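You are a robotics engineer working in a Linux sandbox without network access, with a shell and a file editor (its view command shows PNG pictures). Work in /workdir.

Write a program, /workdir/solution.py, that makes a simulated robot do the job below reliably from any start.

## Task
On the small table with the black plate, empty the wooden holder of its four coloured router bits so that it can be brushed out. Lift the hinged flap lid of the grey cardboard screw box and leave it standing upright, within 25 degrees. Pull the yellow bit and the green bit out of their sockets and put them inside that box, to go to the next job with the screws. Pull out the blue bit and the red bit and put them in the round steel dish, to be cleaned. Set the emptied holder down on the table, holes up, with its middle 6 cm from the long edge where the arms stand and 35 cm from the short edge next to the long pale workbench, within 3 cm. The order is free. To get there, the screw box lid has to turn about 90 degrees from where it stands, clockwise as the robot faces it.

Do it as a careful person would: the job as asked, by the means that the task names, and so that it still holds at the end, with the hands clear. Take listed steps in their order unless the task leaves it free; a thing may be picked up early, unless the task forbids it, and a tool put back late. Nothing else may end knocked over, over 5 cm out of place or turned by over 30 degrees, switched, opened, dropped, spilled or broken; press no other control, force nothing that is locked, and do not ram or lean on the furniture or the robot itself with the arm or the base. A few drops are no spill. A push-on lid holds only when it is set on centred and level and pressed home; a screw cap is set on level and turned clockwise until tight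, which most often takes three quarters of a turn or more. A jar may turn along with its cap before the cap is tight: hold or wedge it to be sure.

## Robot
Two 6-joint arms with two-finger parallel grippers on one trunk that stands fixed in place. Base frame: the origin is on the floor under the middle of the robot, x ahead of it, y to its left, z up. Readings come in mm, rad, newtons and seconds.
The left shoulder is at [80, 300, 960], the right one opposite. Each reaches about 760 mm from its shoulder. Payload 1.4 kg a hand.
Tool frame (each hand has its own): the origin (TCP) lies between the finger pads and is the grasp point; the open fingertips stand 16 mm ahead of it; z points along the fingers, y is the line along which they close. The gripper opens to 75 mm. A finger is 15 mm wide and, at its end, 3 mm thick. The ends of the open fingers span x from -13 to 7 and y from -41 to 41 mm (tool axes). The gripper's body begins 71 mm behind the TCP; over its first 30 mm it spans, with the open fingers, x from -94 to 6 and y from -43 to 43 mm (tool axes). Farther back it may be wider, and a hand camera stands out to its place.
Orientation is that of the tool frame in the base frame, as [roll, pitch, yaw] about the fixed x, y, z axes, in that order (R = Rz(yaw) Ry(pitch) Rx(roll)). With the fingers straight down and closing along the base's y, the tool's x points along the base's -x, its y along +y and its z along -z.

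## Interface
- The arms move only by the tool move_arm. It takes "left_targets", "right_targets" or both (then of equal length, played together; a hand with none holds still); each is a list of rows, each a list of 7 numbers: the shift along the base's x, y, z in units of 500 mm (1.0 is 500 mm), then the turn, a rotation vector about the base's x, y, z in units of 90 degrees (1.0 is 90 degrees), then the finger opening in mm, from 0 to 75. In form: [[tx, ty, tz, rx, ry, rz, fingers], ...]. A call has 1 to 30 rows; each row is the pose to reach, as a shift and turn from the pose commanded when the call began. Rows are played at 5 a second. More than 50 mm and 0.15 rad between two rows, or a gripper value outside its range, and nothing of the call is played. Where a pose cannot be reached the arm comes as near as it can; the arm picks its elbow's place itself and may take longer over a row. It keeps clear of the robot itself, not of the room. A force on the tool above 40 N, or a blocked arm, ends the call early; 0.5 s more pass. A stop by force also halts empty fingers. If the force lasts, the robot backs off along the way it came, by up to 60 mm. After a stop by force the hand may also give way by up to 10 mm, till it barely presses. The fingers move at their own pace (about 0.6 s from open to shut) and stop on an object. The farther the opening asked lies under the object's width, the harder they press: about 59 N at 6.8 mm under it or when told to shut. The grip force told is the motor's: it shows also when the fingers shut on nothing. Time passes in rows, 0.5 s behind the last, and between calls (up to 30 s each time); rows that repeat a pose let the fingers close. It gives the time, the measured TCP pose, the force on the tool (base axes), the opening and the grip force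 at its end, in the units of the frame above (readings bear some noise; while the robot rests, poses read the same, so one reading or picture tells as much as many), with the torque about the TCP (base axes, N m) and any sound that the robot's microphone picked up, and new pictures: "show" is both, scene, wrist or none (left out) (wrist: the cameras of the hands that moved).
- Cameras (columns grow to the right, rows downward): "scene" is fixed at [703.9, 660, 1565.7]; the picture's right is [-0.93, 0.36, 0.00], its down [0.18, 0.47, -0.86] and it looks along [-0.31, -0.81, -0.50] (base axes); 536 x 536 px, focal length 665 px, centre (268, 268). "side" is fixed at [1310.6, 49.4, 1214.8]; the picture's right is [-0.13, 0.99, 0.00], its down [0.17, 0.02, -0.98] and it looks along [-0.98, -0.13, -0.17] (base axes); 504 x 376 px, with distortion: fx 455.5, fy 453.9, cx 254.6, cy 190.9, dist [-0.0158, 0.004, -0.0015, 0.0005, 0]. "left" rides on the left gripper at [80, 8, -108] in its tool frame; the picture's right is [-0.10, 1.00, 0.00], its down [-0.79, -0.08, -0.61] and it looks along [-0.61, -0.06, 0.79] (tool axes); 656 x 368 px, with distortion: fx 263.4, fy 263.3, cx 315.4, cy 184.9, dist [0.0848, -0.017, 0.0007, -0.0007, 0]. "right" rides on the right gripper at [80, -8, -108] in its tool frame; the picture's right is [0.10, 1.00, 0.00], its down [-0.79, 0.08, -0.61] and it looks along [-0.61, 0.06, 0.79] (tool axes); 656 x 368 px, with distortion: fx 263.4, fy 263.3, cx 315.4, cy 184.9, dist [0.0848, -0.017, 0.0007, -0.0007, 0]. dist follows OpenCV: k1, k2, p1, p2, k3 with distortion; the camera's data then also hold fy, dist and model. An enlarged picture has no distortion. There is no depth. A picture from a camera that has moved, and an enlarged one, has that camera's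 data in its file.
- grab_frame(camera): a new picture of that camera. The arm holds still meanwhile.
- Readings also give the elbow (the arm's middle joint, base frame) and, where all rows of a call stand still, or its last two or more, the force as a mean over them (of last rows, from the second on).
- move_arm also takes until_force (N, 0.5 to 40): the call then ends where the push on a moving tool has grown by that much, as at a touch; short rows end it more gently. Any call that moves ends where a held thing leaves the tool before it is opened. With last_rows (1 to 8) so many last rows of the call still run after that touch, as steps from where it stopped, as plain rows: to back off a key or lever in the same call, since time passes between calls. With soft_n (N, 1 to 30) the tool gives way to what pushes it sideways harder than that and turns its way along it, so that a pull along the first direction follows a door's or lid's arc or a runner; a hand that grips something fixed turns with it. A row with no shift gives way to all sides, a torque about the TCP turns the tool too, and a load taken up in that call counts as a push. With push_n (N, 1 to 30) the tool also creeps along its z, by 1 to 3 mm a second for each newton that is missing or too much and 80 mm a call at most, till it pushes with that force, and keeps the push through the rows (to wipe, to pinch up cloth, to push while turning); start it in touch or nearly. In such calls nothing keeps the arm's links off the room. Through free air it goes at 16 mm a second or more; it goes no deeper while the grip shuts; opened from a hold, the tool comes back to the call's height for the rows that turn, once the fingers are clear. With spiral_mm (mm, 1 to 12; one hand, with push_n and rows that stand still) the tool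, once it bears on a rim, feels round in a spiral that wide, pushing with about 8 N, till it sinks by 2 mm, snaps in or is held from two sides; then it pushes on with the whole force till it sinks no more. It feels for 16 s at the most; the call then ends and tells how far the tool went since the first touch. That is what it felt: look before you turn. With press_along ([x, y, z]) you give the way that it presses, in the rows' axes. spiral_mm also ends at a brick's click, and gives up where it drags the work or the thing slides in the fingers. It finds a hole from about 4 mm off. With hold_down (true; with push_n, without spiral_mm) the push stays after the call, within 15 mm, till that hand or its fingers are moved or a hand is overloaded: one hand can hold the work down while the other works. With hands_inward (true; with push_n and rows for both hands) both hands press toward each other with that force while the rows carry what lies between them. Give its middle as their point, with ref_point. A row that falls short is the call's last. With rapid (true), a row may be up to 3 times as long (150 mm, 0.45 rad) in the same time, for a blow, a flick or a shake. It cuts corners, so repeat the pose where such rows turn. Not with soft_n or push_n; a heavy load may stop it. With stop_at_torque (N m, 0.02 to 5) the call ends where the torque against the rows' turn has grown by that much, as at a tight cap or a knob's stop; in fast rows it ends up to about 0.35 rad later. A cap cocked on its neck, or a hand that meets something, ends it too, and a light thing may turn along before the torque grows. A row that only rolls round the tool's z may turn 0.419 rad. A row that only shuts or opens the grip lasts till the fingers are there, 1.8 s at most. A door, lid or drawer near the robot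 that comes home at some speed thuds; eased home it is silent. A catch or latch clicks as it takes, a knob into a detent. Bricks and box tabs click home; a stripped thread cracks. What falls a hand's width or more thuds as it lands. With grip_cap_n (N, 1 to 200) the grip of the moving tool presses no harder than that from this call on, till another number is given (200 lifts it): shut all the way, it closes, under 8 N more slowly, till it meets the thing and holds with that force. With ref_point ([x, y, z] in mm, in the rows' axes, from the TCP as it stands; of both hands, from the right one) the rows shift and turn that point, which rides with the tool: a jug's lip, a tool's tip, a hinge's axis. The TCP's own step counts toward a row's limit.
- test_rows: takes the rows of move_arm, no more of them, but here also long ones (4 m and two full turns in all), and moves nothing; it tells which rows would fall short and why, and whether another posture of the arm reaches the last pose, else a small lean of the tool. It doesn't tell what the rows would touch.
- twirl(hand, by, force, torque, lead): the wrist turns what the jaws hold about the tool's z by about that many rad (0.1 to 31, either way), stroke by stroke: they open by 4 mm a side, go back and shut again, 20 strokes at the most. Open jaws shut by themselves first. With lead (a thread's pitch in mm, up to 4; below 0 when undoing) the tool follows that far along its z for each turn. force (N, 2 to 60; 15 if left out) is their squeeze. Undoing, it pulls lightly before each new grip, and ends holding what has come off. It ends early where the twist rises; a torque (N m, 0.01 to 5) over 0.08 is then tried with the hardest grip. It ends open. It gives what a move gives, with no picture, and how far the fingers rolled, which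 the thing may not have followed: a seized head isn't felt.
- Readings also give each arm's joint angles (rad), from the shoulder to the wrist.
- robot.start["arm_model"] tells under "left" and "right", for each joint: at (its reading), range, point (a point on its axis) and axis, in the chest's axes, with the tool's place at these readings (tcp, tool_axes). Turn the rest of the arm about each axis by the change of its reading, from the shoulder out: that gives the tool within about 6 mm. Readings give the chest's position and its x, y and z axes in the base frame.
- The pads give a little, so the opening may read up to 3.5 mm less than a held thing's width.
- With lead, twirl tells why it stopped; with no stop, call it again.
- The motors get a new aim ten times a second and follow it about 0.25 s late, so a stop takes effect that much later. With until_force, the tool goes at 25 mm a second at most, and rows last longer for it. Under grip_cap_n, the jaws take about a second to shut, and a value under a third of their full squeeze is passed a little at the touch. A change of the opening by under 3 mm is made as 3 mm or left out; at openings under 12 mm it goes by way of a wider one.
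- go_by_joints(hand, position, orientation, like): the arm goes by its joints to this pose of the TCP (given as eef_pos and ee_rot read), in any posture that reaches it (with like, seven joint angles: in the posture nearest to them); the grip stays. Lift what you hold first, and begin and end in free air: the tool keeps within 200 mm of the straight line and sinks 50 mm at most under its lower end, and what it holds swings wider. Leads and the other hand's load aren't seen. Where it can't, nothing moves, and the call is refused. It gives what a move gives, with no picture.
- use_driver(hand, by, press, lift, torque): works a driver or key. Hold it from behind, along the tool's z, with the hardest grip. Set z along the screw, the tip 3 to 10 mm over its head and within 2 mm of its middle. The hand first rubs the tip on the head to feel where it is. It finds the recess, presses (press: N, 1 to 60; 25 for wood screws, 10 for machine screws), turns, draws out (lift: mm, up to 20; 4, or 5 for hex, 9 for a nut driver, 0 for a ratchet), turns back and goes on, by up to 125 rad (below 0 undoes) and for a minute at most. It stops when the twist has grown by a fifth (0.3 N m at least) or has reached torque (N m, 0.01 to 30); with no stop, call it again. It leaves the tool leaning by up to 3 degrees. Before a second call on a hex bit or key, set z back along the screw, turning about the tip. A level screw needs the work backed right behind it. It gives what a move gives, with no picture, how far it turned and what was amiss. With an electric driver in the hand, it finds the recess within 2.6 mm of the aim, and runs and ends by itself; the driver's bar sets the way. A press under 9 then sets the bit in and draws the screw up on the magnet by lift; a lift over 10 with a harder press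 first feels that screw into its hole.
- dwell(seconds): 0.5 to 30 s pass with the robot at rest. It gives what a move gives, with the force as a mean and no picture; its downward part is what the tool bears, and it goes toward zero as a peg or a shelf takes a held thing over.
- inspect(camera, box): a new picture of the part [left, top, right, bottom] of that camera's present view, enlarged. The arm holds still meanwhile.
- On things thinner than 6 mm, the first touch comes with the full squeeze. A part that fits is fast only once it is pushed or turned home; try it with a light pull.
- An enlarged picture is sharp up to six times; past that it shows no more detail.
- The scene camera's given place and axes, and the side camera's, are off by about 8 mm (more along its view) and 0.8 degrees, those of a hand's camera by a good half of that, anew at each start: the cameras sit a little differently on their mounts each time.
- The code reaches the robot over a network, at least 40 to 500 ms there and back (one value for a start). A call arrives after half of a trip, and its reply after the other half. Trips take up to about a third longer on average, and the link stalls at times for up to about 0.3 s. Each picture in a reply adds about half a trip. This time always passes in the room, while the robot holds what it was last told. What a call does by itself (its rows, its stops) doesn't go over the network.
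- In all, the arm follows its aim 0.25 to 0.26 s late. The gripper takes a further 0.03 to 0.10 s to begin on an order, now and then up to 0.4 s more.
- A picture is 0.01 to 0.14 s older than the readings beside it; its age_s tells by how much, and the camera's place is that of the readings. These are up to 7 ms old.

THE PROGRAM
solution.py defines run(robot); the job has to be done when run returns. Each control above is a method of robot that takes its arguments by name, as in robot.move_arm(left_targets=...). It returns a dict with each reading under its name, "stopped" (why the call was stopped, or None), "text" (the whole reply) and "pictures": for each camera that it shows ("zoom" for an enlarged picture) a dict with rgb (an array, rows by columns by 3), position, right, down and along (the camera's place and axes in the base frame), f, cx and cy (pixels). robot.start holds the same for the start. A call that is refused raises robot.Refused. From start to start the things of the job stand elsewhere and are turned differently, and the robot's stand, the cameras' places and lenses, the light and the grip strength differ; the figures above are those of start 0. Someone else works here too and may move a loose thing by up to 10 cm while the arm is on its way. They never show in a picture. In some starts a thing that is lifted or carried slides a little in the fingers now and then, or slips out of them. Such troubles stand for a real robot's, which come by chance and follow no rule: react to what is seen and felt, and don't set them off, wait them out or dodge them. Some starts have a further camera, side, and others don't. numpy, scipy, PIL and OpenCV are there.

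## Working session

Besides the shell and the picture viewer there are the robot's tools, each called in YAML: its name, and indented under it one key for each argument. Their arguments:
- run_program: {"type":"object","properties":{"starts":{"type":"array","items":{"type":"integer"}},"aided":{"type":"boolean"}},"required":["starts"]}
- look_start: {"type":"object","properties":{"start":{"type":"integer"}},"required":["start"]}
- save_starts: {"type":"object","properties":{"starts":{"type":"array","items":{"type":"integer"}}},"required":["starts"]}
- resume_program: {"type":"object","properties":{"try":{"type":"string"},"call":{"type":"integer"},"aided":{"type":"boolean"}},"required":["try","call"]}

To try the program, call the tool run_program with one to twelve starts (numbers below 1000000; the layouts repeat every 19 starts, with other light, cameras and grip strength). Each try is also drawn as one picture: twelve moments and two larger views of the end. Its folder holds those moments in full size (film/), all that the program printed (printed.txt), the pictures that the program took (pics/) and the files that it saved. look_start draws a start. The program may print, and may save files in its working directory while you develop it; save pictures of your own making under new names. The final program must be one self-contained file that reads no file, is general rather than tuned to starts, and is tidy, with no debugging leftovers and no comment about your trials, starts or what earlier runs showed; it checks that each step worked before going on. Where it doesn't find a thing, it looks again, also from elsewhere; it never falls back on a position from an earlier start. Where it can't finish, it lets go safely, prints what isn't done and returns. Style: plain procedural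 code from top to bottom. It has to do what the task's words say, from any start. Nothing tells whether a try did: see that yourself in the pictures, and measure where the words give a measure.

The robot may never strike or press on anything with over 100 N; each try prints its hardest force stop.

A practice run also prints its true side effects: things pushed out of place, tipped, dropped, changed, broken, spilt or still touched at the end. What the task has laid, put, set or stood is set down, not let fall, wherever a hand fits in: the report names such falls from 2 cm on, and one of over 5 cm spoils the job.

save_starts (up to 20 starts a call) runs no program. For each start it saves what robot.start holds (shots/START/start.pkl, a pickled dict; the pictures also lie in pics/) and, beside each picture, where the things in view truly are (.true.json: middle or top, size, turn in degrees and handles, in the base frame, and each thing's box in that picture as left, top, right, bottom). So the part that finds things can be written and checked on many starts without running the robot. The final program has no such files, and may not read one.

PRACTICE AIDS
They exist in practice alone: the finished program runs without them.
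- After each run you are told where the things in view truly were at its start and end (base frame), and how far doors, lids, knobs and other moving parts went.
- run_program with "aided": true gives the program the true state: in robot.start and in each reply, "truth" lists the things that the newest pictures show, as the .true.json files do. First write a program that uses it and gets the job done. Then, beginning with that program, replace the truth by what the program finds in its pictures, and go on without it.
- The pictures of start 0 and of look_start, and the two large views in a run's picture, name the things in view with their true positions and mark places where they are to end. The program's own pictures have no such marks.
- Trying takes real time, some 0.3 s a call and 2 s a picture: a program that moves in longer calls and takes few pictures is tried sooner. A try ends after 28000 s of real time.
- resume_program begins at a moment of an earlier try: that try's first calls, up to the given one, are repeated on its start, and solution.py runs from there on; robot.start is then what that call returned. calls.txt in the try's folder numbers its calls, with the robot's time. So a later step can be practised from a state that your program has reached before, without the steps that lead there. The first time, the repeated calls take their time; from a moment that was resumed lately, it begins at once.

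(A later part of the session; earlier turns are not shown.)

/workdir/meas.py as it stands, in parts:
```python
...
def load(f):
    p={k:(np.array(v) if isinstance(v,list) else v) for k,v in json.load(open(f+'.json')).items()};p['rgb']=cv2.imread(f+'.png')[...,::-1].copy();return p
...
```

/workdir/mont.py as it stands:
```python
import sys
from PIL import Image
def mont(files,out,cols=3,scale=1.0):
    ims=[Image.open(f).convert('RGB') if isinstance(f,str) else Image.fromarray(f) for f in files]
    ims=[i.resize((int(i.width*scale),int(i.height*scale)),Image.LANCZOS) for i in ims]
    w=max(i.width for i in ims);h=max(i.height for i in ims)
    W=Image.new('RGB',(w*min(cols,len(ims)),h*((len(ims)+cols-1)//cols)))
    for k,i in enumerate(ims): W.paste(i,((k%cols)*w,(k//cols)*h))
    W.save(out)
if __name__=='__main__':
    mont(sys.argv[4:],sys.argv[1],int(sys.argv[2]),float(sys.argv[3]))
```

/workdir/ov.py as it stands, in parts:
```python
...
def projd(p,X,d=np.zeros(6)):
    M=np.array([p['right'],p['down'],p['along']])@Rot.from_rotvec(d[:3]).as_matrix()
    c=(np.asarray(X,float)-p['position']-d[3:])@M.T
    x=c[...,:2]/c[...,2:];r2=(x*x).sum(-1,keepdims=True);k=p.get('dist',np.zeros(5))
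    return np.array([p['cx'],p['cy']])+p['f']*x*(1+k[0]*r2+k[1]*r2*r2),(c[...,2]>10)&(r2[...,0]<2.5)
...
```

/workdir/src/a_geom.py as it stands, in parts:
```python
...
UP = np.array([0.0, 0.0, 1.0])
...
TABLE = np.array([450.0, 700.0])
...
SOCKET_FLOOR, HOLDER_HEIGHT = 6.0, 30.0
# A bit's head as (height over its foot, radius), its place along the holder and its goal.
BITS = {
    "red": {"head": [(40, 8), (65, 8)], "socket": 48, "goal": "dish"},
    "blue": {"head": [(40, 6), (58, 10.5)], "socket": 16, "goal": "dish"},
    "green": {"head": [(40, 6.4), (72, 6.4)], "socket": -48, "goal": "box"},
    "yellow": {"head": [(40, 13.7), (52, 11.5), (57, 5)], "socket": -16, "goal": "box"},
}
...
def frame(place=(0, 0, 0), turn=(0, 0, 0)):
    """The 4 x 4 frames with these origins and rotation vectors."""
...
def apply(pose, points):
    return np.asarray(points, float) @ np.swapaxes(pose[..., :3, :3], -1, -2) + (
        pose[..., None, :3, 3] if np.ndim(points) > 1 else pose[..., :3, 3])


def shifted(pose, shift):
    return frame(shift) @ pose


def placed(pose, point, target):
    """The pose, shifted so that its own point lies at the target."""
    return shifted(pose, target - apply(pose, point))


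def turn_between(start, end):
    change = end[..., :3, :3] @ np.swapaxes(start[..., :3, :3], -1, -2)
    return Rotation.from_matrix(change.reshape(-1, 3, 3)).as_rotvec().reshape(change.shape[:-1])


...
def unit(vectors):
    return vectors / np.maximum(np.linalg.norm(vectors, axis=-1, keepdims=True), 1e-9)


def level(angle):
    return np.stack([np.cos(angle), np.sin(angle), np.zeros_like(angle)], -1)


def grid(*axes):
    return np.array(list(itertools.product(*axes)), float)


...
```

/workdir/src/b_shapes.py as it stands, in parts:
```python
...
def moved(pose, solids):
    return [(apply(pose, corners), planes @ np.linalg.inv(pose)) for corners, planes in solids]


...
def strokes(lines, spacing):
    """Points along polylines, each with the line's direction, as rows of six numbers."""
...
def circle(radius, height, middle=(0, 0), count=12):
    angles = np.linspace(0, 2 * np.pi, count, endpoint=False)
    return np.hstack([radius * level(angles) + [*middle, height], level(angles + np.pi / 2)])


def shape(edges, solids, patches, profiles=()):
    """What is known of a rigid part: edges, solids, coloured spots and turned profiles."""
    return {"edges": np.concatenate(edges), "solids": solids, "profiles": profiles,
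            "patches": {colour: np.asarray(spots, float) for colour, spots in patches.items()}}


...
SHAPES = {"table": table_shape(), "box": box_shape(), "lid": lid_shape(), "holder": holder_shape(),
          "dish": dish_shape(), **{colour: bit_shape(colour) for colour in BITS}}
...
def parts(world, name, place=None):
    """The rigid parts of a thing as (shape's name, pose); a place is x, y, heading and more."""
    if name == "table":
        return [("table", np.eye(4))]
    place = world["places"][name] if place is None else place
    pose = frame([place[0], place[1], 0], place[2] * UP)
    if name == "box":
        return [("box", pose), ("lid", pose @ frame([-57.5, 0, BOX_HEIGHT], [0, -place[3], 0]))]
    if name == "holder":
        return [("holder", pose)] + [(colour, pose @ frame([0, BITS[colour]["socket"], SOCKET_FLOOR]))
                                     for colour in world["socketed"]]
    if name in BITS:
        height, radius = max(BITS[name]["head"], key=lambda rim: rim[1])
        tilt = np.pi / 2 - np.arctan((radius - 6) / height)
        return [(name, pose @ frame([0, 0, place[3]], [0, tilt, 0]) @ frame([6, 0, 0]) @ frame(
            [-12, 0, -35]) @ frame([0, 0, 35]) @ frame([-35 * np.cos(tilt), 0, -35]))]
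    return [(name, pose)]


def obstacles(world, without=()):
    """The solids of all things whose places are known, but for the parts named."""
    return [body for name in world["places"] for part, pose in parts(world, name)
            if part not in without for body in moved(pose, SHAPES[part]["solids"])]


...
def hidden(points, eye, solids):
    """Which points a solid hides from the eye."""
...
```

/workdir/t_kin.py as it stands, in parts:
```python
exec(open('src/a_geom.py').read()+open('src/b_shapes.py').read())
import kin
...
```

```bash
cd /workdir/src; python3 - <<'E'
s=open('b_shapes.py').read()
a=s.index("    if name in BITS:\n        height, radius");b=s.index("    return [(name, pose)]")
s=s[:a]+'''    if name in BITS:
        return [(name, pose @ frame(place[3] * UP, [0, place[4], 0]) @ frame(-BIT_MIDDLE))]
'''+s[b:]
open('b_shapes.py','w').write(s)
s=open('a_geom.py').read()
s=s.replace("# A bit's head as","BIT_MIDDLE = np.array([0.0, 0.0, 35.0])\n# A bit's head as")
open('a_geom.py','w').write(s)
E
cat > c_vision.py <<'E'


# ---------------------------------------------------------------- matching shapes to pictures

DIRECTIONS = 12
COLOURS = ("black", "pale", "grey", "wood") + tuple(BITS)


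def camera_pose(picture):
    pose = frame(picture["position"])
    axes = np.column_stack([picture[key] for key in ("right", "down", "along")])
    pose[:3, :3] = Rotation.from_matrix(axes).as_matrix()
    return pose


def make_view(picture, pose, blockers=()):
    """A picture freed of distortion, as brightness and two colour differences on a log scale."""
    rgb, seen = picture["rgb"], np.ones(picture["rgb"].shape[:2], np.uint8)
    middle = np.array([picture["cx"], picture["cy"]]) - 0.5
    if picture.get("dist") is not None:
        lens = np.array([[picture["f"], 0, middle[0]], [0, picture["f"], middle[1]], [0, 0, 1]])
        true_lens = lens.copy()
        true_lens[1, 1] = picture.get("fy", picture["f"])
        maps = cv2.initUndistortRectifyMap(true_lens, np.asarray(picture["dist"], float), None, lens,
                                           seen.shape[::-1], cv2.CV_32FC1)
        rgb = cv2.remap(rgb, *maps, cv2.INTER_CUBIC, borderMode=cv2.BORDER_REPLICATE)
        seen = cv2.remap(seen, *maps, cv2.INTER_NEAREST)
    red, green, blue = np.moveaxis(np.log(rgb.astype(np.float32) + 12), -1, 0)
    image = np.dstack([(red + green + blue) / 3, red - green, green - blue])
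    seen = cv2.erode(seen, np.ones((7, 7), np.uint8), borderValue=0) > 0
    return {"image": image, "seen": seen, "pose": pose, "f": picture["f"], "middle": middle,
            "blockers": list(blockers), "maps": {},
            "white": np.array([np.percentile(image[..., 0], 80), 0.12, 0.05])}


def project(view, points, pose=None):
    local = apply(np.linalg.inv(view["pose"] if pose is None else pose), points)
    return view["middle"] + view["f"] * local[..., :2] / np.maximum(local[..., 2:], 1e-3)


def in_picture(view, points):
    height, width = view["seen"].shape
    column, row = np.clip(project(view, points), 0, [width - 1, height - 1]).round().astype(int).T
    return view["seen"][row, column]


def visible(view, points, solids):
    result = in_picture(view, points)
    result[result] = ~hidden(points[result], view["pose"][:3, 3], solids)
    return result


def sample(image, pixels):
    pixels = pixels.astype(np.float32)
    return cv2.remap(image, pixels[..., 0], pixels[..., 1], cv2.INTER_LINEAR,
                     borderMode=cv2.BORDER_REPLICATE)


def balance(view, world):
    """Takes the bare table top as the measure of the picture's brightness and colour cast."""
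    spots = grid(np.linspace(20, 430, 16), np.linspace(20, 680, 25), [0])
    offsets = np.abs(spots[:, :2] - [240, 350])
    spots = spots[((offsets[:, 0] > 140) | (offsets[:, 1] > 170)) & (np.abs(offsets[:, 1] - 220) > 25)]
    spots = spots[visible(view, spots, obstacles(world) + view["blockers"])]
    if len(spots) > 5:
        view["white"] = np.median(sample(view["image"], project(view, spots)[None])[0], axis=0)
        view["maps"] = {}


def ramp(value, start, end):
    return np.clip((value - start) / (end - start), 0, 1)


def colour_maps(image, white):
    """How well each pixel goes with each colour, from 0 to 1."""
    light, warm, lime = np.moveaxis(image - white.astype(np.float32), -1, 0)
    plain = ramp(np.hypot(warm, lime), 0.35, 0.2)
    return {"black": ramp(light, -0.5, -1.0),
            "pale": ramp(light, -0.7, -0.3) * plain,
            "grey": ramp(light, -1.5, -1.0) * plain * ramp(warm, 0.1, 0.03),
            "wood": ramp(lime, 0.12, 0.25) * ramp(lime, 0.95, 0.75) * ramp(warm, -0.05, 0.03) * ramp(warm, 0.5, 0.35),
            "red": ramp(warm, 0.35, 0.6) * ramp(lime - 0.5 * warm, 0.05, -0.1),
            "blue": ramp(-warm - lime, 0.35, 0.6) * ramp(lime, -0.05, -0.2),
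            "green": ramp(warm, -0.22, -0.4) * ramp(lime, -0.02, 0.1),
            "yellow": ramp(lime, 0.6, 0.85) * ramp(warm - 0.5 * lime, 0.15, 0.0)}


def evidence_maps(view, shrink):
    """Maps of edges by direction and of colours, for the picture shrunk by this factor."""
    if shrink not in view["maps"]:
        image = cv2.resize(view["image"], None, fx=1 / shrink, fy=1 / shrink, interpolation=cv2.INTER_AREA)
        seen = cv2.resize(view["seen"].astype(np.float32), image.shape[1::-1], interpolation=cv2.INTER_AREA)
        smooth = cv2.GaussianBlur(image, (0, 0), 0.7) * np.float32([1, 1.5, 1.5])
        across, down = (cv2.Sobel(smooth, cv2.CV_32F, *order) / 8 for order in ((1, 0), (0, 1)))
        strength = (across ** 2 + down ** 2).sum(-1) + 0.035 ** 2
        cosine, sine = (across ** 2 - down ** 2).sum(-1) / strength, 2 * (across * down).sum(-1) / strength
        doubled = np.arange(DIRECTIONS, dtype=np.float32) * np.float32(2 * np.pi / DIRECTIONS)
        edges = [np.cos(angle) * cosine + np.sin(angle) * sine for angle in doubled]
        colours = colour_maps(image, view["white"])
        maps = [np.maximum(edge, 0) ** 2 - 0.25 * edge ** 2 * (edge < 0) for edge in edges]
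        maps += [colours[name] for name in COLOURS]
        view["maps"][shrink] = np.stack([np.pad(cv2.GaussianBlur(each * seen, (0, 0), 0.8), 1) for each in maps])
    return view["maps"][shrink]


def edges_of(part, pose, eye):
    """A part's edges in its own frame, with the outline that its round faces show to the eye."""
    edges, eye = [SHAPES[part]["edges"]], apply(np.linalg.inv(pose), eye)
    for profile in SHAPES[part]["profiles"]:
        for (low, inner), (high, outer) in zip(profile, profile[1:]):
            reach = (inner + (eye[2] - low) * (outer - inner) / (high - low)) / np.hypot(*eye[:2])
            if abs(reach) < 0.95:
                bearings = np.arctan2(eye[1], eye[0]) + np.array([-1, 1]) * np.arccos(reach)
                edges.append(strokes([[inner * way + low * UP, outer * way + high * UP]
                                      for way in level(bearings)], 3))
    return np.concatenate(edges)


def normals_of(view, edges):
    along = unit(project(view, edges[:, :3] + 0.1 * edges[:, 3:]) - project(view, edges[:, :3]))
    return np.column_stack([-along[:, 1], along[:, 0]])


def carried(pose, edges):
    return np.hstack([apply(pose, edges[:, :3]), edges[:, 3:] @ pose[:3, :3].T])


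def template(view, pieces, solids):
    """The visible edge points and coloured spots of some parts: places, map numbers, weights."""
    eye = view["pose"][:3, 3]
    edges = np.concatenate([carried(pose, edges_of(part, pose, eye)) for part, pose in pieces])
    normals = normals_of(view, edges)
    points = [edges[:, :3]]
    channels = [np.round(np.arctan2(normals[:, 1], normals[:, 0]) * DIRECTIONS / np.pi) % DIRECTIONS]
    weights = [np.ones(len(edges))]
    for part, pose in pieces:
        for colour, spots in SHAPES[part]["patches"].items():
            points.append(apply(pose, spots))
            channels.append(np.full(len(spots), DIRECTIONS + COLOURS.index(colour)))
            weights.append(np.full(len(spots), 4.0 if colour in BITS else 2.0))
    points, channels, weights = map(np.concatenate, (points, channels, weights))
    keep = visible(view, points, solids)
    return points[keep], channels[keep].astype(np.int32), weights[keep].astype(np.float32)


def scores(view, pattern, cameras, shrink):
    """How well a template goes with the picture, for each of many camera poses."""
    points, channels, weights = pattern
    maps = evidence_maps(view, shrink)
    height, width = maps.shape[1:]
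    lens = np.diag([view["f"] / shrink, view["f"] / shrink, 1.0])
    lens[:2, 2] = (view["middle"] + 0.5) / shrink + 1
    lenses = (lens @ np.linalg.inv(cameras)[:, :3]).astype(np.float32)
    points = np.vstack([points.T, np.ones(len(points))]).astype(np.float32)
    result = []
    for batch in np.array_split(lenses, len(lenses) // 400 + 1):
        depth = np.maximum(batch[:, 2] @ points, 1)
        column = np.clip(batch[:, 0] @ points / depth, 0, width - 1).astype(np.int32)
        row = np.clip(batch[:, 1] @ points / depth, 0, height - 1).astype(np.int32)
        result.append(maps.take((channels * height + row) * width + column) @ weights)
    return np.concatenate(result) / (weights.sum() + 20)


def nearest_edges(view, pixels, normals, reach):
    """For each pixel, how far along its normal the likeliest edge lies, and how strong it is."""
    steps = np.arange(-reach - 1.5, reach + 1.6, 0.5)
    line = pixels[:, None] + steps[:, None] * normals[:, None]
    aside = normals[:, None, ::-1] * [1, -1]
    profile = sum(sample(view["image"], line + k * aside) for k in (-1, 0, 1)) / 3 * [1, 1.3, 1.3]
    slope = np.linalg.norm(profile[:, 4:] + profile[:, 3:-1] - profile[:, 1:-3] - profile[:, :-4], axis=-1) / 3
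    before, here, after = slope[:, :-2], slope[:, 1:-1], slope[:, 2:]
    offsets = steps[3:-3] + 0.25 * (before - after) / np.minimum(before - 2 * here + after, -1e-6)
    strength = here ** 2 / (here ** 2 + 0.04 ** 2) * ((here >= before) & (here > after))
    merit = strength * here ** 0.3 * np.exp(-(steps[3:-3] / reach) ** 2)
    best = np.arange(len(pixels)), merit.argmax(1)
    return np.where(strength[best] > 0, offsets[best], 0), strength[best]


def adjust(view, state, spread, model, reaches):
    """Changes some numbers, each known to within its spread, till edges lie on the picture's.

    model(state) picks the edge points to be used and gives a function from the numbers to the
    points' pixels, and the edges' normals there. Returns the numbers, and for each point how
    well it found an edge.
    """
    prior, state, spread = np.array(state, float), np.array(state, float), np.array(spread, float)
    for reach in reaches:
        pixels_at, normals = model(state)
        if len(normals) < 5:
            return state, np.zeros(len(normals))
        pixels = pixels_at(state)
        offsets, strength = nearest_edges(view, pixels, normals, reach)
        slopes = np.column_stack([((pixels_at(state + 0.01 * step) - pixels) * normals).sum(1) / 0.01
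                                  for step in np.diag(spread)])
        change, tolerance = np.zeros(len(state)), 0.6 + reach / 6
        for _ in range(5):
            weights = strength / (1 + ((offsets - slopes @ change) / tolerance) ** 2) ** 2 / (2 * tolerance) ** 2
            change = np.linalg.solve((slopes.T * weights) @ slopes + np.eye(len(state)),
                                     (slopes.T * weights) @ offsets + (prior - state) / spread)
        state += change * spread
    return state, strength * np.exp(-((offsets - slopes @ change) / 1.5) ** 2)


def refine(view, world, camera_spread, spreads, reaches=(5, 4, 3, 2, 2)):
    """Fits the camera's pose and the places of the things named in spreads to the picture.

    Returns those places and, for the table and each thing, the share of its visible edges
    that were found and their number.
    """
    names, start = ["table"] + list(world["places"]), view["pose"]
    ends = np.cumsum([6] + [len(world["places"][name]) for name in spreads])
    owners = []

    def unpack(state):
        places = {name: state[begin:end] for name, begin, end in zip(spreads, ends, ends[1:])}
        return start @ frame(state[:3], state[3:6]), {**world, "places": {**world["places"], **places}}

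    def model(state):
        view["pose"], now = unpack(state)
        pieces = [(name, part, pose) for name in names for part, pose in parts(now, name)]
        local = [edges_of(part, pose, view["pose"][:3, 3]) for _, part, pose in pieces]
        edges = np.concatenate([carried(piece[2], each) for piece, each in zip(pieces, local)])
        keep = visible(view, edges[:, :3], obstacles(now) + view["blockers"])
        owners[:] = np.repeat([piece[0] for piece in pieces], [len(each) for each in local])[keep]

        def pixels_at(trial):
            camera, then = unpack(trial)
            poses = [pose for name in names for _, pose in parts(then, name)]
            points = np.concatenate([apply(pose, each[:, :3]) for pose, each in zip(poses, local)])
            return project(view, points[keep], camera)

        return pixels_at, normals_of(view, edges[keep])

    state = np.concatenate([np.zeros(6)] + [world["places"][name] for name in spreads])
    state, found = adjust(view, state, np.concatenate([np.repeat(camera_spread, 3), *spreads.values()]),
                          model, reaches)
    view["pose"], now = unpack(state)
    masks = {name: np.array([owner == name for owner in owners], bool) for name in names}
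    quality = {name: (found[mask].sum() / max(mask.sum(), 1), mask.sum()) for name, mask in masks.items()}
    return {name: now["places"][name] for name in spreads}, quality


def aim(view, world, shift, turn, shrinks):
    """Searches around the camera's pose for the one from which the known things look as pictured."""
    random, start = np.random.default_rng(0), view["pose"]
    pieces = [piece for name in ["table", *world["places"]] for piece in parts(world, name)]
    pattern = template(view, pieces, obstacles(world) + view["blockers"])
    spread = np.repeat([shift, turn], 3)
    trials = random.normal(size=(5000, 6))
    for shrink in shrinks:
        merit = scores(view, pattern, start @ frame(*np.split(trials * spread, 2, 1)), shrink)
        best = trials[np.argsort(0.002 * (trials ** 2).sum(1) - merit)[:40]]
        trials = random.multivariate_normal(np.zeros(6), 0.6 * np.cov(best.T) + 1e-4 * np.eye(6), 1200)
        trials = np.vstack([best, trials + best[random.integers(0, 15, 1200)]])
    view["pose"] = start @ frame(*np.split(best[:5].mean(0) * spread, 2))


def search_table(view):
    """The table's frame in the frame that the view's pose is given in, to within a few cm."""
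    best_merit, best, centre = -1, None, np.array([*TABLE / 2, 0])
    shifts = grid(np.arange(-200, 201, 10), np.arange(-300, 301, 10), [0])
    for height, heading in grid(np.arange(800, 961, 40), np.arange(-0.3, 0.31, 0.05)):
        table = placed(frame(turn=heading * UP), centre, np.array([600, 0, height]))
        merit = scores(view, template(view, [("table", table)], []), shifted(view["pose"], -shifts), 4)
        if merit.max() > best_merit:
            best_merit, best = merit.max(), shifted(table, shifts[merit.argmax()])
    return best


def search(view, world, name, places, radius):
    """Slides a thing about each of these places; gives the best distinct spots, best first."""
    found = []
    shifts = grid(np.arange(-radius, radius + 1, 4), np.arange(-radius, radius + 1, 4), [0])
    cameras = shifted(view["pose"], -shifts)
    for place in places:
        pieces = parts(world, name, place)
        pattern = template(view, pieces, [body for part, pose in pieces for body in moved(pose, SHAPES[part]["solids"])])
        scale = view["f"] / np.linalg.norm(view["pose"][:3, 3] - [place[0], place[1], 0])
        merit = scores(view, pattern, cameras, 1 if scale < 0.7 else 2 if scale < 1.5 else 4)
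        found.append((merit.max(), place + np.pad(shifts[merit.argmax(), :2], (0, len(place) - 2))))
    distinct = []
    for merit, place in sorted(found, key=lambda each: -each[0]):
        if all(np.hypot(*(place - other)[:2]) > 25 or np.cos(place[2] - other[2]) < 0.8 for _, other in distinct):
            distinct.append((merit, place))
    return distinct[:3]
E
cd ..; cat > tv.py <<'E'
import pickle,json,glob,sys,time
for f in 'a_geom b_shapes c_vision'.split(): exec(open(f'src/{f}.py').read())
from mont import mont
np.set_printoptions(precision=2,suppress=True,linewidth=200)
def start(s):
    T={}
    for f in glob.glob(f'shots/{s}/pics/*.true.json'):
        for t in json.load(open(f))['things']: T[t['name']]=t
    return pickle.load(open(f'shots/{s}/start.pkl','rb')),T
def true_places(T,O=None):
    if O is None: O=np.array(T['router table front edge']['top'])-[40,350,0]
    g=lambda n:list(np.array(T[n]['centre'][:2])-O[:2]);P={}
    if 'screw box' in T: P['box']=np.array(g('screw box')+[np.radians(T['screw box']['yaw']-90),np.radians(T.get('screw box lid',{}).get('now',0))])
    if 'router bit holder' in T: P['holder']=np.array(g('router bit holder')+[np.radians(T['router bit holder']['yaw']+90)])
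    if 'steel parts dish' in T: P['dish']=np.array(g('steel parts dish')+[0])
    return O,P
def torgb(view):
    l,a,b=np.moveaxis(view['image'],-1,0);g=l-(a-b)/3
    return np.clip(np.exp(np.dstack([g+a,g,g-b]))-12,0,255).astype('u1')
def draw(view,world,S=1,gamma=0.75):
    im=cv2.resize((255*(torgb(view)/255.)**gamma).astype('u1'),None,fx=S,fy=S,interpolation=cv2.INTER_CUBIC)
    pieces=[p for n in ['table',*world['places']] for p in parts(world,n)]
    pts,ch,w=template(view,pieces,obstacles(world)+view['blockers'])
    for u,c in zip(project(view,pts),ch):
        if c<DIRECTIONS: cv2.circle(im,tuple(int(x) for x in ((u+.5)*S-.5)*8),8,(0,255,255),-1,cv2.LINE_AA,3)
    return im
E
cat > t1.py <<'E'
exec(open('tv.py').read())
ims=[];keep=[]
for s in range(38):
    st,T=start(s);O,P=true_places(T);p=st['pictures']['scene'];t0=time.time()
    v=make_view(p,camera_pose(p));tb=search_table(v);t1=time.time()
    v['pose']=np.linalg.inv(tb)@v['pose'];w={'places':{},'socketed':list(BITS)}
    balance(v,w);aim(v,w,12,0.015,(4,2,2,1,1));_,q=refine(v,w,(15,0.02),{})
    tb2=camera_pose(p)@np.linalg.inv(v['pose'])
    w['places']=P;balance(v,w)
    pl,q2=refine(v,w,(5,0.01),{'box':(4,4,.05,.01),'holder':(4,4,.05),'dish':(4,4,.01)})
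    print(s,tb[:3,3]-O,tb2[:3,3]-O,np.degrees(turn_between(np.eye(4),tb2)),'%.2f'%q['table'][0],[(n[0],(pl[n]-P[n])[:2],'%.2f'%q2[n][0]) for n in pl],'%.1f %.1f'%(t1-t0,time.time()-t1))
    w['places']=pl;keep.append((v,w))
    if s<6: ims.append(draw(v,w,1.2))
mont(ims,'pics/a.png',3)
for v,w in keep: v['maps']={}
pickle.dump(keep,open('reg.pkl','wb'))
E
python3 t1.py | sed 's/array//g'
```

```text
0 [5. 0. 0.] [8.12 3.   1.4 ] [-0.3  -0.07 -0.4 ] 0.72 [('b', ([1.89, 1.18]), '0.78'), ('h', ([ 1.86, -0.12]), '0.86'), ('d', ([-1.97,  0.48]), '0.75')] 0.2 0.2
1 [15.  0.  0.] [10.34 -0.86  6.14] [-0.37 -0.39 -0.03] 0.67 [('b', ([0.85, 1.28]), '0.88'), ('h', ([3.14, 0.53]), '0.80'), ('d', ([ 2.2 , -0.89]), '0.83')] 0.6 0.2
2 [-15.   0.   0.] [-15.99   3.23   6.32] [ 0.21  0.62 -0.43] 0.73 [('b', ([0.54, 1.73]), '0.85'), ('h', ([1.71, 1.94]), '0.85'), ('d', ([-1.36,  1.07]), '0.80')] 0.5 0.2
3 [-15.   0.   0.] [-18.12  -1.43  13.61] [-0.34 -0.25  0.34] 0.58 [('b', ([3.99, 0.89]), '0.83'), ('h', ([5.05, 0.14]), '0.82'), ('d', ([ 2.97, -1.19]), '0.83')] 0.5 0.2
4 [25. 10.  0.] [22.46 13.48  0.26] [ 0.82  0.03 -0.16] 0.82 [('b', ([-0.06,  1.46]), '0.88'), ('h', ([1.8 , 1.28]), '0.88'), ('d', ([-0.83,  1.31]), '0.81')] 0.6 0.2
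5 [-5. 10.  0.] [-4.   11.43  5.37] [-0.5  -0.61 -0.3 ] 0.65 [('b', ([1.67, 0.26]), '0.85'), ('h', ([ 3.51, -0.22]), '0.90'), ('d', ([1.47, 1.43]), '0.78')] 0.5 0.2
6 [  5. -10.   0.] [ 6.17 -7.26 12.9 ] [-0.29  0.05 -0.05] 0.71 [('b', ([1.07, 1.17]), '0.84'), ('h', ([2.42, 2.39]), '0.84'), ('d', ([2.05, 4.67]), '0.75')] 0.5 0.2
7 [-25.  10.   0.] [-21.3    8.46  -1.46] [-0.18  0.44  0.17] 0.63 [('b', ([2.44, 0.14]), '0.78'), ('h', ([ 2.19, -1.15]), '0.84'), ('d', ([-2.23, -0.67]), '0.74')] 0.7 0.2
8 [-5. 10.  0.] [ -7.2    8.49 -10.13] [ 0.56  0.62 -0.02] 0.84 [('b', ([-0.31,  0.52]), '0.91'), ('h', ([1.75, 1.14]), '0.88'), ('d', ([0.22, 2.25]), '0.85')] 0.6 0.2
9 [ 5. 10.  0.] [ 6.03 17.31  4.42] [ 0.61 -0.05 -0.67] 0.80 [('b', ([-0.21,  0.35]), '0.89'), ('h', ([1.83, 1.9 ]), '0.88'), ('d', ([ 2.42, -0.21]), '0.91')] 0.5 0.2
10 [ 5. 10.  0.] [-3.95 11.38 13.17] [ 0.14 -0.27 -0.65] 0.62 [('b', ([-2.44,  1.48]), '0.76'), ('h', ([-2.11,  1.63]), '0.81'), ('d', ([0.67, 3.9 ]), '0.84')] 0.5 0.2
11 [5. 0. 0.] [-0.82  3.75  1.97] [ 0.14 -0.22 -0.79] 0.76 [('b', ([0.25, 0.69]), '0.86'), ('h', ([0.22, 0.91]), '0.87'), ('d', ([1.06, 1.86]), '0.80')] 0.5 0.2
12 [5. 0. 0.] [ 3.46 -4.64 10.44] [-0.22 -0.39  0.08] 0.72 [('b', ([-0.34,  0.9 ]), '0.84'), ('h', ([0.41, 0.71]), '0.91'), ('d', ([-0.41,  0.75]), '0.87')] 0.5 0.2
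13 [ -5. -20.   0.] [-12.38 -21.32  -0.25] [-0.51  0.16 -0.3 ] 0.74 [('b', ([0.64, 0.96]), '0.83'), ('h', ([1.98, 0.88]), '0.84'), ('d', ([2.75, 3.05]), '0.87')] 0.5 0.2
14 [ -5. -10.   0.] [-14.4   -7.08  -3.  ] [-0.07  0.36 -0.73] 0.74 [('b', ([1.05, 1.12]), '0.78'), ('h', ([2.09, 1.97]), '0.87'), ('d', ([2.68, 1.27]), '0.79')] 0.5 0.2
15 [-15.   0.   0.] [-12.94   0.8    0.22] [ 0.21 -0.01 -0.41] 0.59 [('b', ([2.14, 3.06]), '0.85'), ('h', ([3.26, 2.53]), '0.86'), ('d', ([-2.3 , -0.73]), '0.58')] 0.5 0.2
16 [-12.21  11.68   0.  ] [-5.5  -4.86 14.71] [-0.51 -0.77 -0.7 ] 0.75 [('b', ([2.28, 0.72]), '0.90'), ('h', ([ 2.58, -0.6 ]), '0.88'), ('d', ([ 0.75, -0.05]), '0.86')] 0.5 0.2
17 [ -5. -10.   0.] [-5.4  -5.7   7.05] [ 0.02  0.37 -0.3 ] 0.67 [('b', ([1.57, 1.82]), '0.81'), ('h', ([2.41, 2.63]), '0.80'), ('d', ([2.28, 4.29]), '0.72')] 0.5 0.2
18 [5. 0. 0.] [-4.88  3.92 10.75] [ 0.1  -0.51 -0.63] 0.66 [('b', ([0.39, 3.78]), '0.79'), ('h', ([2.47, 3.05]), '0.79'), ('d', ([-0.51,  0.2 ]), '0.82')] 0.5 0.2
19 [  5. -10.   0.] [  4.69 -14.16   1.81] [-0.21  0.35  0.25] 0.77 [('b', ([0.28, 0.69]), '0.84'), ('h', ([1.41, 1.12]), '0.85'), ('d', ([1.88, 2.63]), '0.85')] 0.5 0.2
20 [-5. 20.  0.] [-8.42 19.22 -2.98] [ 0.8  -0.1  -0.39] 0.70 [('b', ([0.89, 3.13]), '0.71'), ('h', ([2.7 , 3.28]), '0.82'), ('d', ([3.71, 0.48]), '0.76')] 0.5 0.2
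21 [  5. -10.   0.] [  9.5  -18.02   1.62] [-0.06  0.39  0.83] 0.83 [('b', ([-0.27,  0.46]), '0.90'), ('h', ([1.3, 1.2]), '0.88'), ('d', ([0.6 , 2.11]), '0.81')] 0.5 0.2
22 [-15. -20.   0.] [-11.02 -13.47  16.38] [-0.57  0.98 -0.57] 0.82 [('b', ([ 0.67, -0.23]), '0.91'), ('h', ([1.71, 1.53]), '0.90'), ('d', ([-0.06,  2.24]), '0.77')] 0.5 0.2
23 [ -5. -10.   0.] [ -5.21   4.77 -10.4 ] [ 0.24  0.01 -0.1 ] 0.63 [('b', ([0.7 , 0.56]), '0.85'), ('h', ([3.44, 1.74]), '0.83'), ('d', ([-0.14,  0.6 ]), '0.76')] 0.5 0.2
24 [-15.  10.   0.] [-12.9   14.59   3.05] [ 1.08  1.04 -0.2 ] 0.76 [('b', ([0.55, 0.75]), '0.88'), ('h', ([2.05, 0.99]), '0.83'), ('d', ([0.53, 2.64]), '0.78')] 0.5 0.3
25 [5. 0. 0.] [ 4.18  0.57 -5.74] [ 0.84 -0.17  0.18] 0.75 [('b', ([ 1.11, -0.24]), '0.85'), ('h', ([2.37, 2.05]), '0.86'), ('d', ([3.04, 0.68]), '0.74')] 0.5 0.2
26 [-7.23 -0.81  0.  ] [-9.    6.04  9.35] [0.5  0.62 0.54] 0.68 [('b', ([0.97, 0.15]), '0.87'), ('h', ([2.75, 0.49]), '0.86'), ('d', ([2.93, 0.64]), '0.87')] 0.5 0.2
27 [-12.21  11.68   0.  ] [ 1.33  3.45 -3.17] [-0.76 -0.61 -0.76] 0.63 [('b', ([1.36, 0.32]), '0.86'), ('h', ([ 1.74, -1.8 ]), '0.85'), ('d', ([-1.77,  1.3 ]), '0.77')] 0.6 0.2
28 [  5. -20.   0.] [ -0.04 -18.93  -0.89] [-0.18  0.38  0.26] 0.66 [('b', ([-0.16,  1.86]), '0.86'), ('h', ([2.29, 2.1 ]), '0.85'), ('d', ([3.63, 4.42]), '0.87')] 0.5 0.2
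29 [-5. 20.  0.] [-5.35 16.4   9.97] [ 0.04  0.8  -0.5 ] 0.76 [('b', ([0.09, 1.33]), '0.88'), ('h', ([1.96, 1.19]), '0.90'), ('d', ([2.45, 1.58]), '0.84')] 0.5 0.2
30 [5. 0. 0.] [ 3.74 -2.62 -1.44] [ 0.01  0.57 -0.09] 0.80 [('b', ([0.52, 0.93]), '0.91'), ('h', ([1.38, 1.64]), '0.90'), ('d', ([ 1.19, -1.14]), '0.77')] 0.5 0.2
31 [  5. -10.   0.] [ 4.83 -1.97 13.28] [-0.9   0.26 -0.94] 0.76 [('b', ([0.82, 1.15]), '0.84'), ('h', ([1.99, 1.31]), '0.89'), ('d', ([2.54, 2.98]), '0.86')] 0.5 0.2
32 [5. 0. 0.] [ 2.83 12.11 10.58] [ 0.34 -0.12 -0.12] 0.80 [('b', ([0.99, 1.67]), '0.83'), ('h', ([2.01, 1.87]), '0.85'), ('d', ([2.22, 1.58]), '0.83')] 0.5 0.2
33 [-15. -10.   0.] [-8.82 -0.56 -6.29] [-0.24 -0.25 -0.41] 0.65 [('b', ([ 3.01, -0.28]), '0.85'), ('h', ([ 3.54, -0.07]), '0.87'), ('d', ([0.25, 0.67]), '0.72')] 0.5 0.2
34 [15.  0.  0.] [17.72 -6.63  2.75] [0.33 0.95 0.62] 0.79 [('b', ([0.04, 0.02]), '0.93'), ('h', ([1.59, 2.01]), '0.89'), ('d', ([-0.88,  2.76]), '0.77')] 0.5 0.2
35 [5. 0. 0.] [  0.17   2.13 -18.23] [0.56 0.23 0.14] 0.76 [('b', ([0.18, 0.64]), '0.89'), ('h', ([2.02, 1.09]), '0.86'), ('d', ([2.12, 2.7 ]), '0.86')] 0.5 0.2
36 [-5. 10.  0.] [-3.35 13.72  4.17] [ 0.76  0.47 -0.48] 0.70 [('b', ([1.07, 1.56]), '0.83'), ('h', ([2.71, 1.66]), '0.83'), ('d', ([1.04, 3.01]), '0.77')] 0.5 0.2
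37 [ -5. -10.   0.] [ 2.65 -6.17 -4.99] [-0.52 -0.14  0.08] 0.58 [('b', ([-0.64,  1.3 ]), '0.83'), ('h', ([-0.74,  1.21]), '0.82'), ('d', ([-0.16,  1.44]), '0.81')] 0.5 0.2
```

```bash
cd /workdir; ls -la . src runs; wc -l src/*; cat src/a_geom.py
```

```text
.:
total 138720
drwxr-xr-x  7 agent agent      4096 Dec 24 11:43 .
drwxr-xr-x 22 root  root       4096 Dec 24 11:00 ..
-rw-r--r--  1 agent agent      2467 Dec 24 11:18 devlib.py
-rw-r--r--  1 agent agent       848 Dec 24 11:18 exp1.py
-rw-r--r--  1 agent agent      2120 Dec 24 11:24 exp2.py
-rw-r--r--  1 agent agent      1144 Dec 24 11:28 fing.py
-rw-r--r--  1 agent agent      1920 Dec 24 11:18 kin.py
-rw-r--r--  1 agent agent       708 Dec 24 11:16 kin0.py
-rw-r--r--  1 agent agent      2095 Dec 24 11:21 meas.py
-rw-r--r--  1 agent agent      1518 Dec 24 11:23 meas2.py
-rw-r--r--  1 agent agent       373 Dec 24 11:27 meas3.py
-rw-r--r--  1 agent agent       572 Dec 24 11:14 mont.py
-rw-r--r--  1 agent agent      1371 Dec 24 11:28 ov.py
drwxr-xr-x  2 agent agent      4096 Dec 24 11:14 pics
-rw-r--r--  1 agent agent      1609 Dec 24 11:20 rect.py
-rw-r--r--  1 agent agent 141946441 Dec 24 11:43 reg.pkl
drwxr-xr-x  6 agent agent      4096 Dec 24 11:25 runs
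drwxr-xr-x 40 agent agent      4096 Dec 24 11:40 shots
-rw-r--r--  1 agent agent      6507 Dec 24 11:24 solution.py
drwxr-xr-x  2 agent agent      4096 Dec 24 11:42 src
drwxr-xr-x  3 agent agent      4096 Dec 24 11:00 start0
-rw-r--r--  1 agent agent       550 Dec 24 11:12 summ.py
-rw-r--r--  1 agent agent       888 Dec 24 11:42 t1.py
-rw-r--r--  1 agent agent       428 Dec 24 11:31 t_kin.py
-rw-r--r--  1 agent agent      1526 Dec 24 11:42 tv.py

runs:
total 24
drwxr-xr-x 6 agent agent 4096 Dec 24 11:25 .
drwxr-xr-x 7 agent agent 4096 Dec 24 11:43 ..
drwxr-xr-x 4 agent agent 4096 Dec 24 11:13 002_start2
drwxr-xr-x 4 agent agent 4096 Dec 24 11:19 003_start2
drwxr-xr-x 4 agent agent 4096 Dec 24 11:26 004_start28
drwxr-xr-x 4 agent agent 4096 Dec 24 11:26 004_start3

src:
total 44
drwxr-xr-x 2 agent agent  4096 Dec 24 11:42 .
drwxr-xr-x 7 agent agent  4096 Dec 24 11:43 ..
-rw-r--r-- 1 agent agent  6002 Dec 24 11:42 a_geom.py
-rw-r--r-- 1 agent agent 10536 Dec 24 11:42 b_shapes.py
-rw-r--r-- 1 agent agent 15280 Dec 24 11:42 c_vision.py
  137 src/a_geom.py
  211 src/b_shapes.py
  285 src/c_vision.py
  633 total
"""Empties the router bit holder into the screw box and the steel dish, then sets it aside.

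Places are in mm in the table's frame: the origin is the corner of its top nearest to the arms
and to the pale workbench, x points away from the arms, y to the left and z up. Every picture
is matched to the known shapes of the table and the things on it, which tells where they are
and where the camera, and with it the hand, truly is.
"""
import itertools

import cv2
import numpy as np
from scipy.spatial import ConvexHull
from scipy.spatial.transform import Rotation

UP = np.array([0.0, 0.0, 1.0])
SIDE = {"right": -1, "left": 1}
JOINT_LOW = np.array([-2.583, -1.536, 0.035, -1.536, 0.035, -2.059])
JOINT_HIGH = np.array([3.019, 2.059, 3.054, 1.536, 3.107, 2.059])

TABLE = np.array([450.0, 700.0])
HOLDER_GOAL = np.array([60.0, 350.0])
LID_LENGTH, BOX_HEIGHT, SCREW_LEVEL = 98.0, 64.0, 24.0
SOCKET_FLOOR, HOLDER_HEIGHT = 6.0, 30.0
BIT_MIDDLE = np.array([0.0, 0.0, 35.0])
# A bit's head as (height over its foot, radius), its place along the holder and its goal.
BITS = {
    "red": {"head": [(40, 8), (65, 8)], "socket": 48, "goal": "dish"},
    "blue": {"head": [(40, 6), (58, 10.5)], "socket": 16, "goal": "dish"},
    "green": {"head": [(40, 6.4), (72, 6.4)], "socket": -48, "goal": "box"},
    "yellow": {"head": [(40, 13.7), (52, 11.5), (57, 5)], "socket": -16, "goal": "box"},
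}


class Trouble(Exception):
    """A step could not be done."""


# ---------------------------------------------------------------- frames and kinematics

def frame(place=(0, 0, 0), turn=(0, 0, 0)):
    """The 4 x 4 frames with these origins and rotation vectors."""
    place, turn = np.broadcast_arrays(np.asarray(place, float), np.asarray(turn, float))
    result = np.zeros(place.shape[:-1] + (4, 4))
    matrices = Rotation.from_rotvec(turn.reshape(-1, 3).copy()).as_matrix()
    result[..., :3, :3] = matrices.reshape(place.shape + (3,))
    result[..., :3, 3] = place
    result[..., 3, 3] = 1
    return result


def apply(pose, points):
    return np.asarray(points, float) @ np.swapaxes(pose[..., :3, :3], -1, -2) + (
        pose[..., None, :3, 3] if np.ndim(points) > 1 else pose[..., :3, 3])


def shifted(pose, shift):
    return frame(shift) @ pose


def placed(pose, point, target):
    """The pose, shifted so that its own point lies at the target."""
    return shifted(pose, target - apply(pose, point))


def turn_between(start, end):
    change = end[..., :3, :3] @ np.swapaxes(start[..., :3, :3], -1, -2)
    return Rotation.from_matrix(change.reshape(-1, 3, 3)).as_rotvec().reshape(change.shape[:-1])


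def blend(start, end, shares):
    """Poses on the straight way from start to end."""
    shares = np.asarray(shares, float)[:, None]
    poses = frame(turn=shares * turn_between(start, end)) @ start
    poses[:, :3, 3] = start[:3, 3] + shares * (end[:3, 3] - start[:3, 3])
    return poses


def unit(vectors):
    return vectors / np.maximum(np.linalg.norm(vectors, axis=-1, keepdims=True), 1e-9)


def level(angle):
    return np.stack([np.cos(angle), np.sin(angle), np.zeros_like(angle)], -1)


def grid(*axes):
    return np.array(list(itertools.product(*axes)), float)


def forward(hand, joints):
    """The tool's pose in the base frame, and the places of shoulder, elbow and wrist."""
    side, joints = SIDE[hand], np.asarray(joints, float)
    out, across = level(-side * joints[..., 0]), level(np.pi / 2 - side * joints[..., 0])
    upper, fore, wrist = np.moveaxis(np.cumsum(joints[..., 1:4], -1), -1, 0)[..., None]

    def link(angle):
        return np.sin(angle) * out + np.cos(angle) * UP

    shoulder = np.array([60, 300 * side, 960]) + 20 * out
    elbow = shoulder + 264 * link(upper)
    knuckle = elbow + 245 * link(fore) + 60 * link(fore - np.pi / 2)
    swing, roll = side * (joints[..., 4:5] - np.pi / 2), -side * joints[..., 5:6]
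    z = np.cos(swing) * link(wrist) + np.sin(swing) * across
    x = np.cos(roll) * link(wrist + np.pi / 2) + np.sin(roll) * np.cross(z, link(wrist + np.pi / 2))
    pose = frame(knuckle + 74 * link(wrist) + 44 * x + 166.3 * z)
    pose[..., :3, :3] = np.stack([x, np.cross(z, x), z], -1)
    return pose, (shoulder, elbow, knuckle)


def inverse(hand, pose):
    """The joint angles for a pose in the base frame, and the room left to the arm's limits."""
    side, x, z = SIDE[hand], pose[..., :3, 0], pose[..., :3, 2]
    wrist = pose[..., :3, 3] - 44 * x - 166.3 * z - np.array([60, 300 * side, 960])
    bearing = np.arctan2(wrist[..., 1], wrist[..., 0])
    out = level(bearing)
    pitch = np.arctan2((z * out).sum(-1), -z[..., 2])
    swing = np.arcsin(np.clip((z * level(bearing + np.pi / 2)).sum(-1), -1, 1))
    unrolled = -np.cos(pitch)[..., None] * out - np.sin(pitch)[..., None] * UP
    roll = np.arctan2((x * np.cross(z, unrolled)).sum(-1), (x * unrolled).sum(-1))
    ahead = np.hypot(wrist[..., 0], wrist[..., 1]) - 74 * np.sin(pitch) - 20
    above = wrist[..., 2] + 74 * np.cos(pitch)
    span, upper, fore = np.hypot(ahead, above), 264, np.hypot(245, 60)
    bend = np.arccos(np.clip((span ** 2 - upper ** 2 - fore ** 2) / (2 * upper * fore), -1, 1))
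    lift = np.arctan2(ahead, above) - np.arctan2(fore * np.sin(bend), upper + fore * np.cos(bend))
    elbow = bend + np.arctan2(60, 245)
    joints = np.stack([-side * bearing, lift, elbow, np.pi - pitch - lift - elbow,
                       np.pi / 2 + side * swing, -side * roll], -1)
    room = np.minimum(joints - JOINT_LOW, JOINT_HIGH - joints).min(-1)
    return joints, np.minimum(room, (upper + fore - span) / 100)


def attitude(bearing, pitch, swing=0.0, roll=0.0):
    """The tool pointing down, pitched out towards a bearing, swung to the left and rolled."""
    axis = np.eye(3)
    turns = [np.multiply.outer(angle, axis[index]) for angle, index in
             ((bearing, 2), (np.pi - np.asarray(pitch), 1), (-np.asarray(swing), 0), (roll, 2))]
    return frame(turn=turns[0]) @ frame(turn=turns[1]) @ frame(turn=turns[2]) @ frame(turn=turns[3])
```

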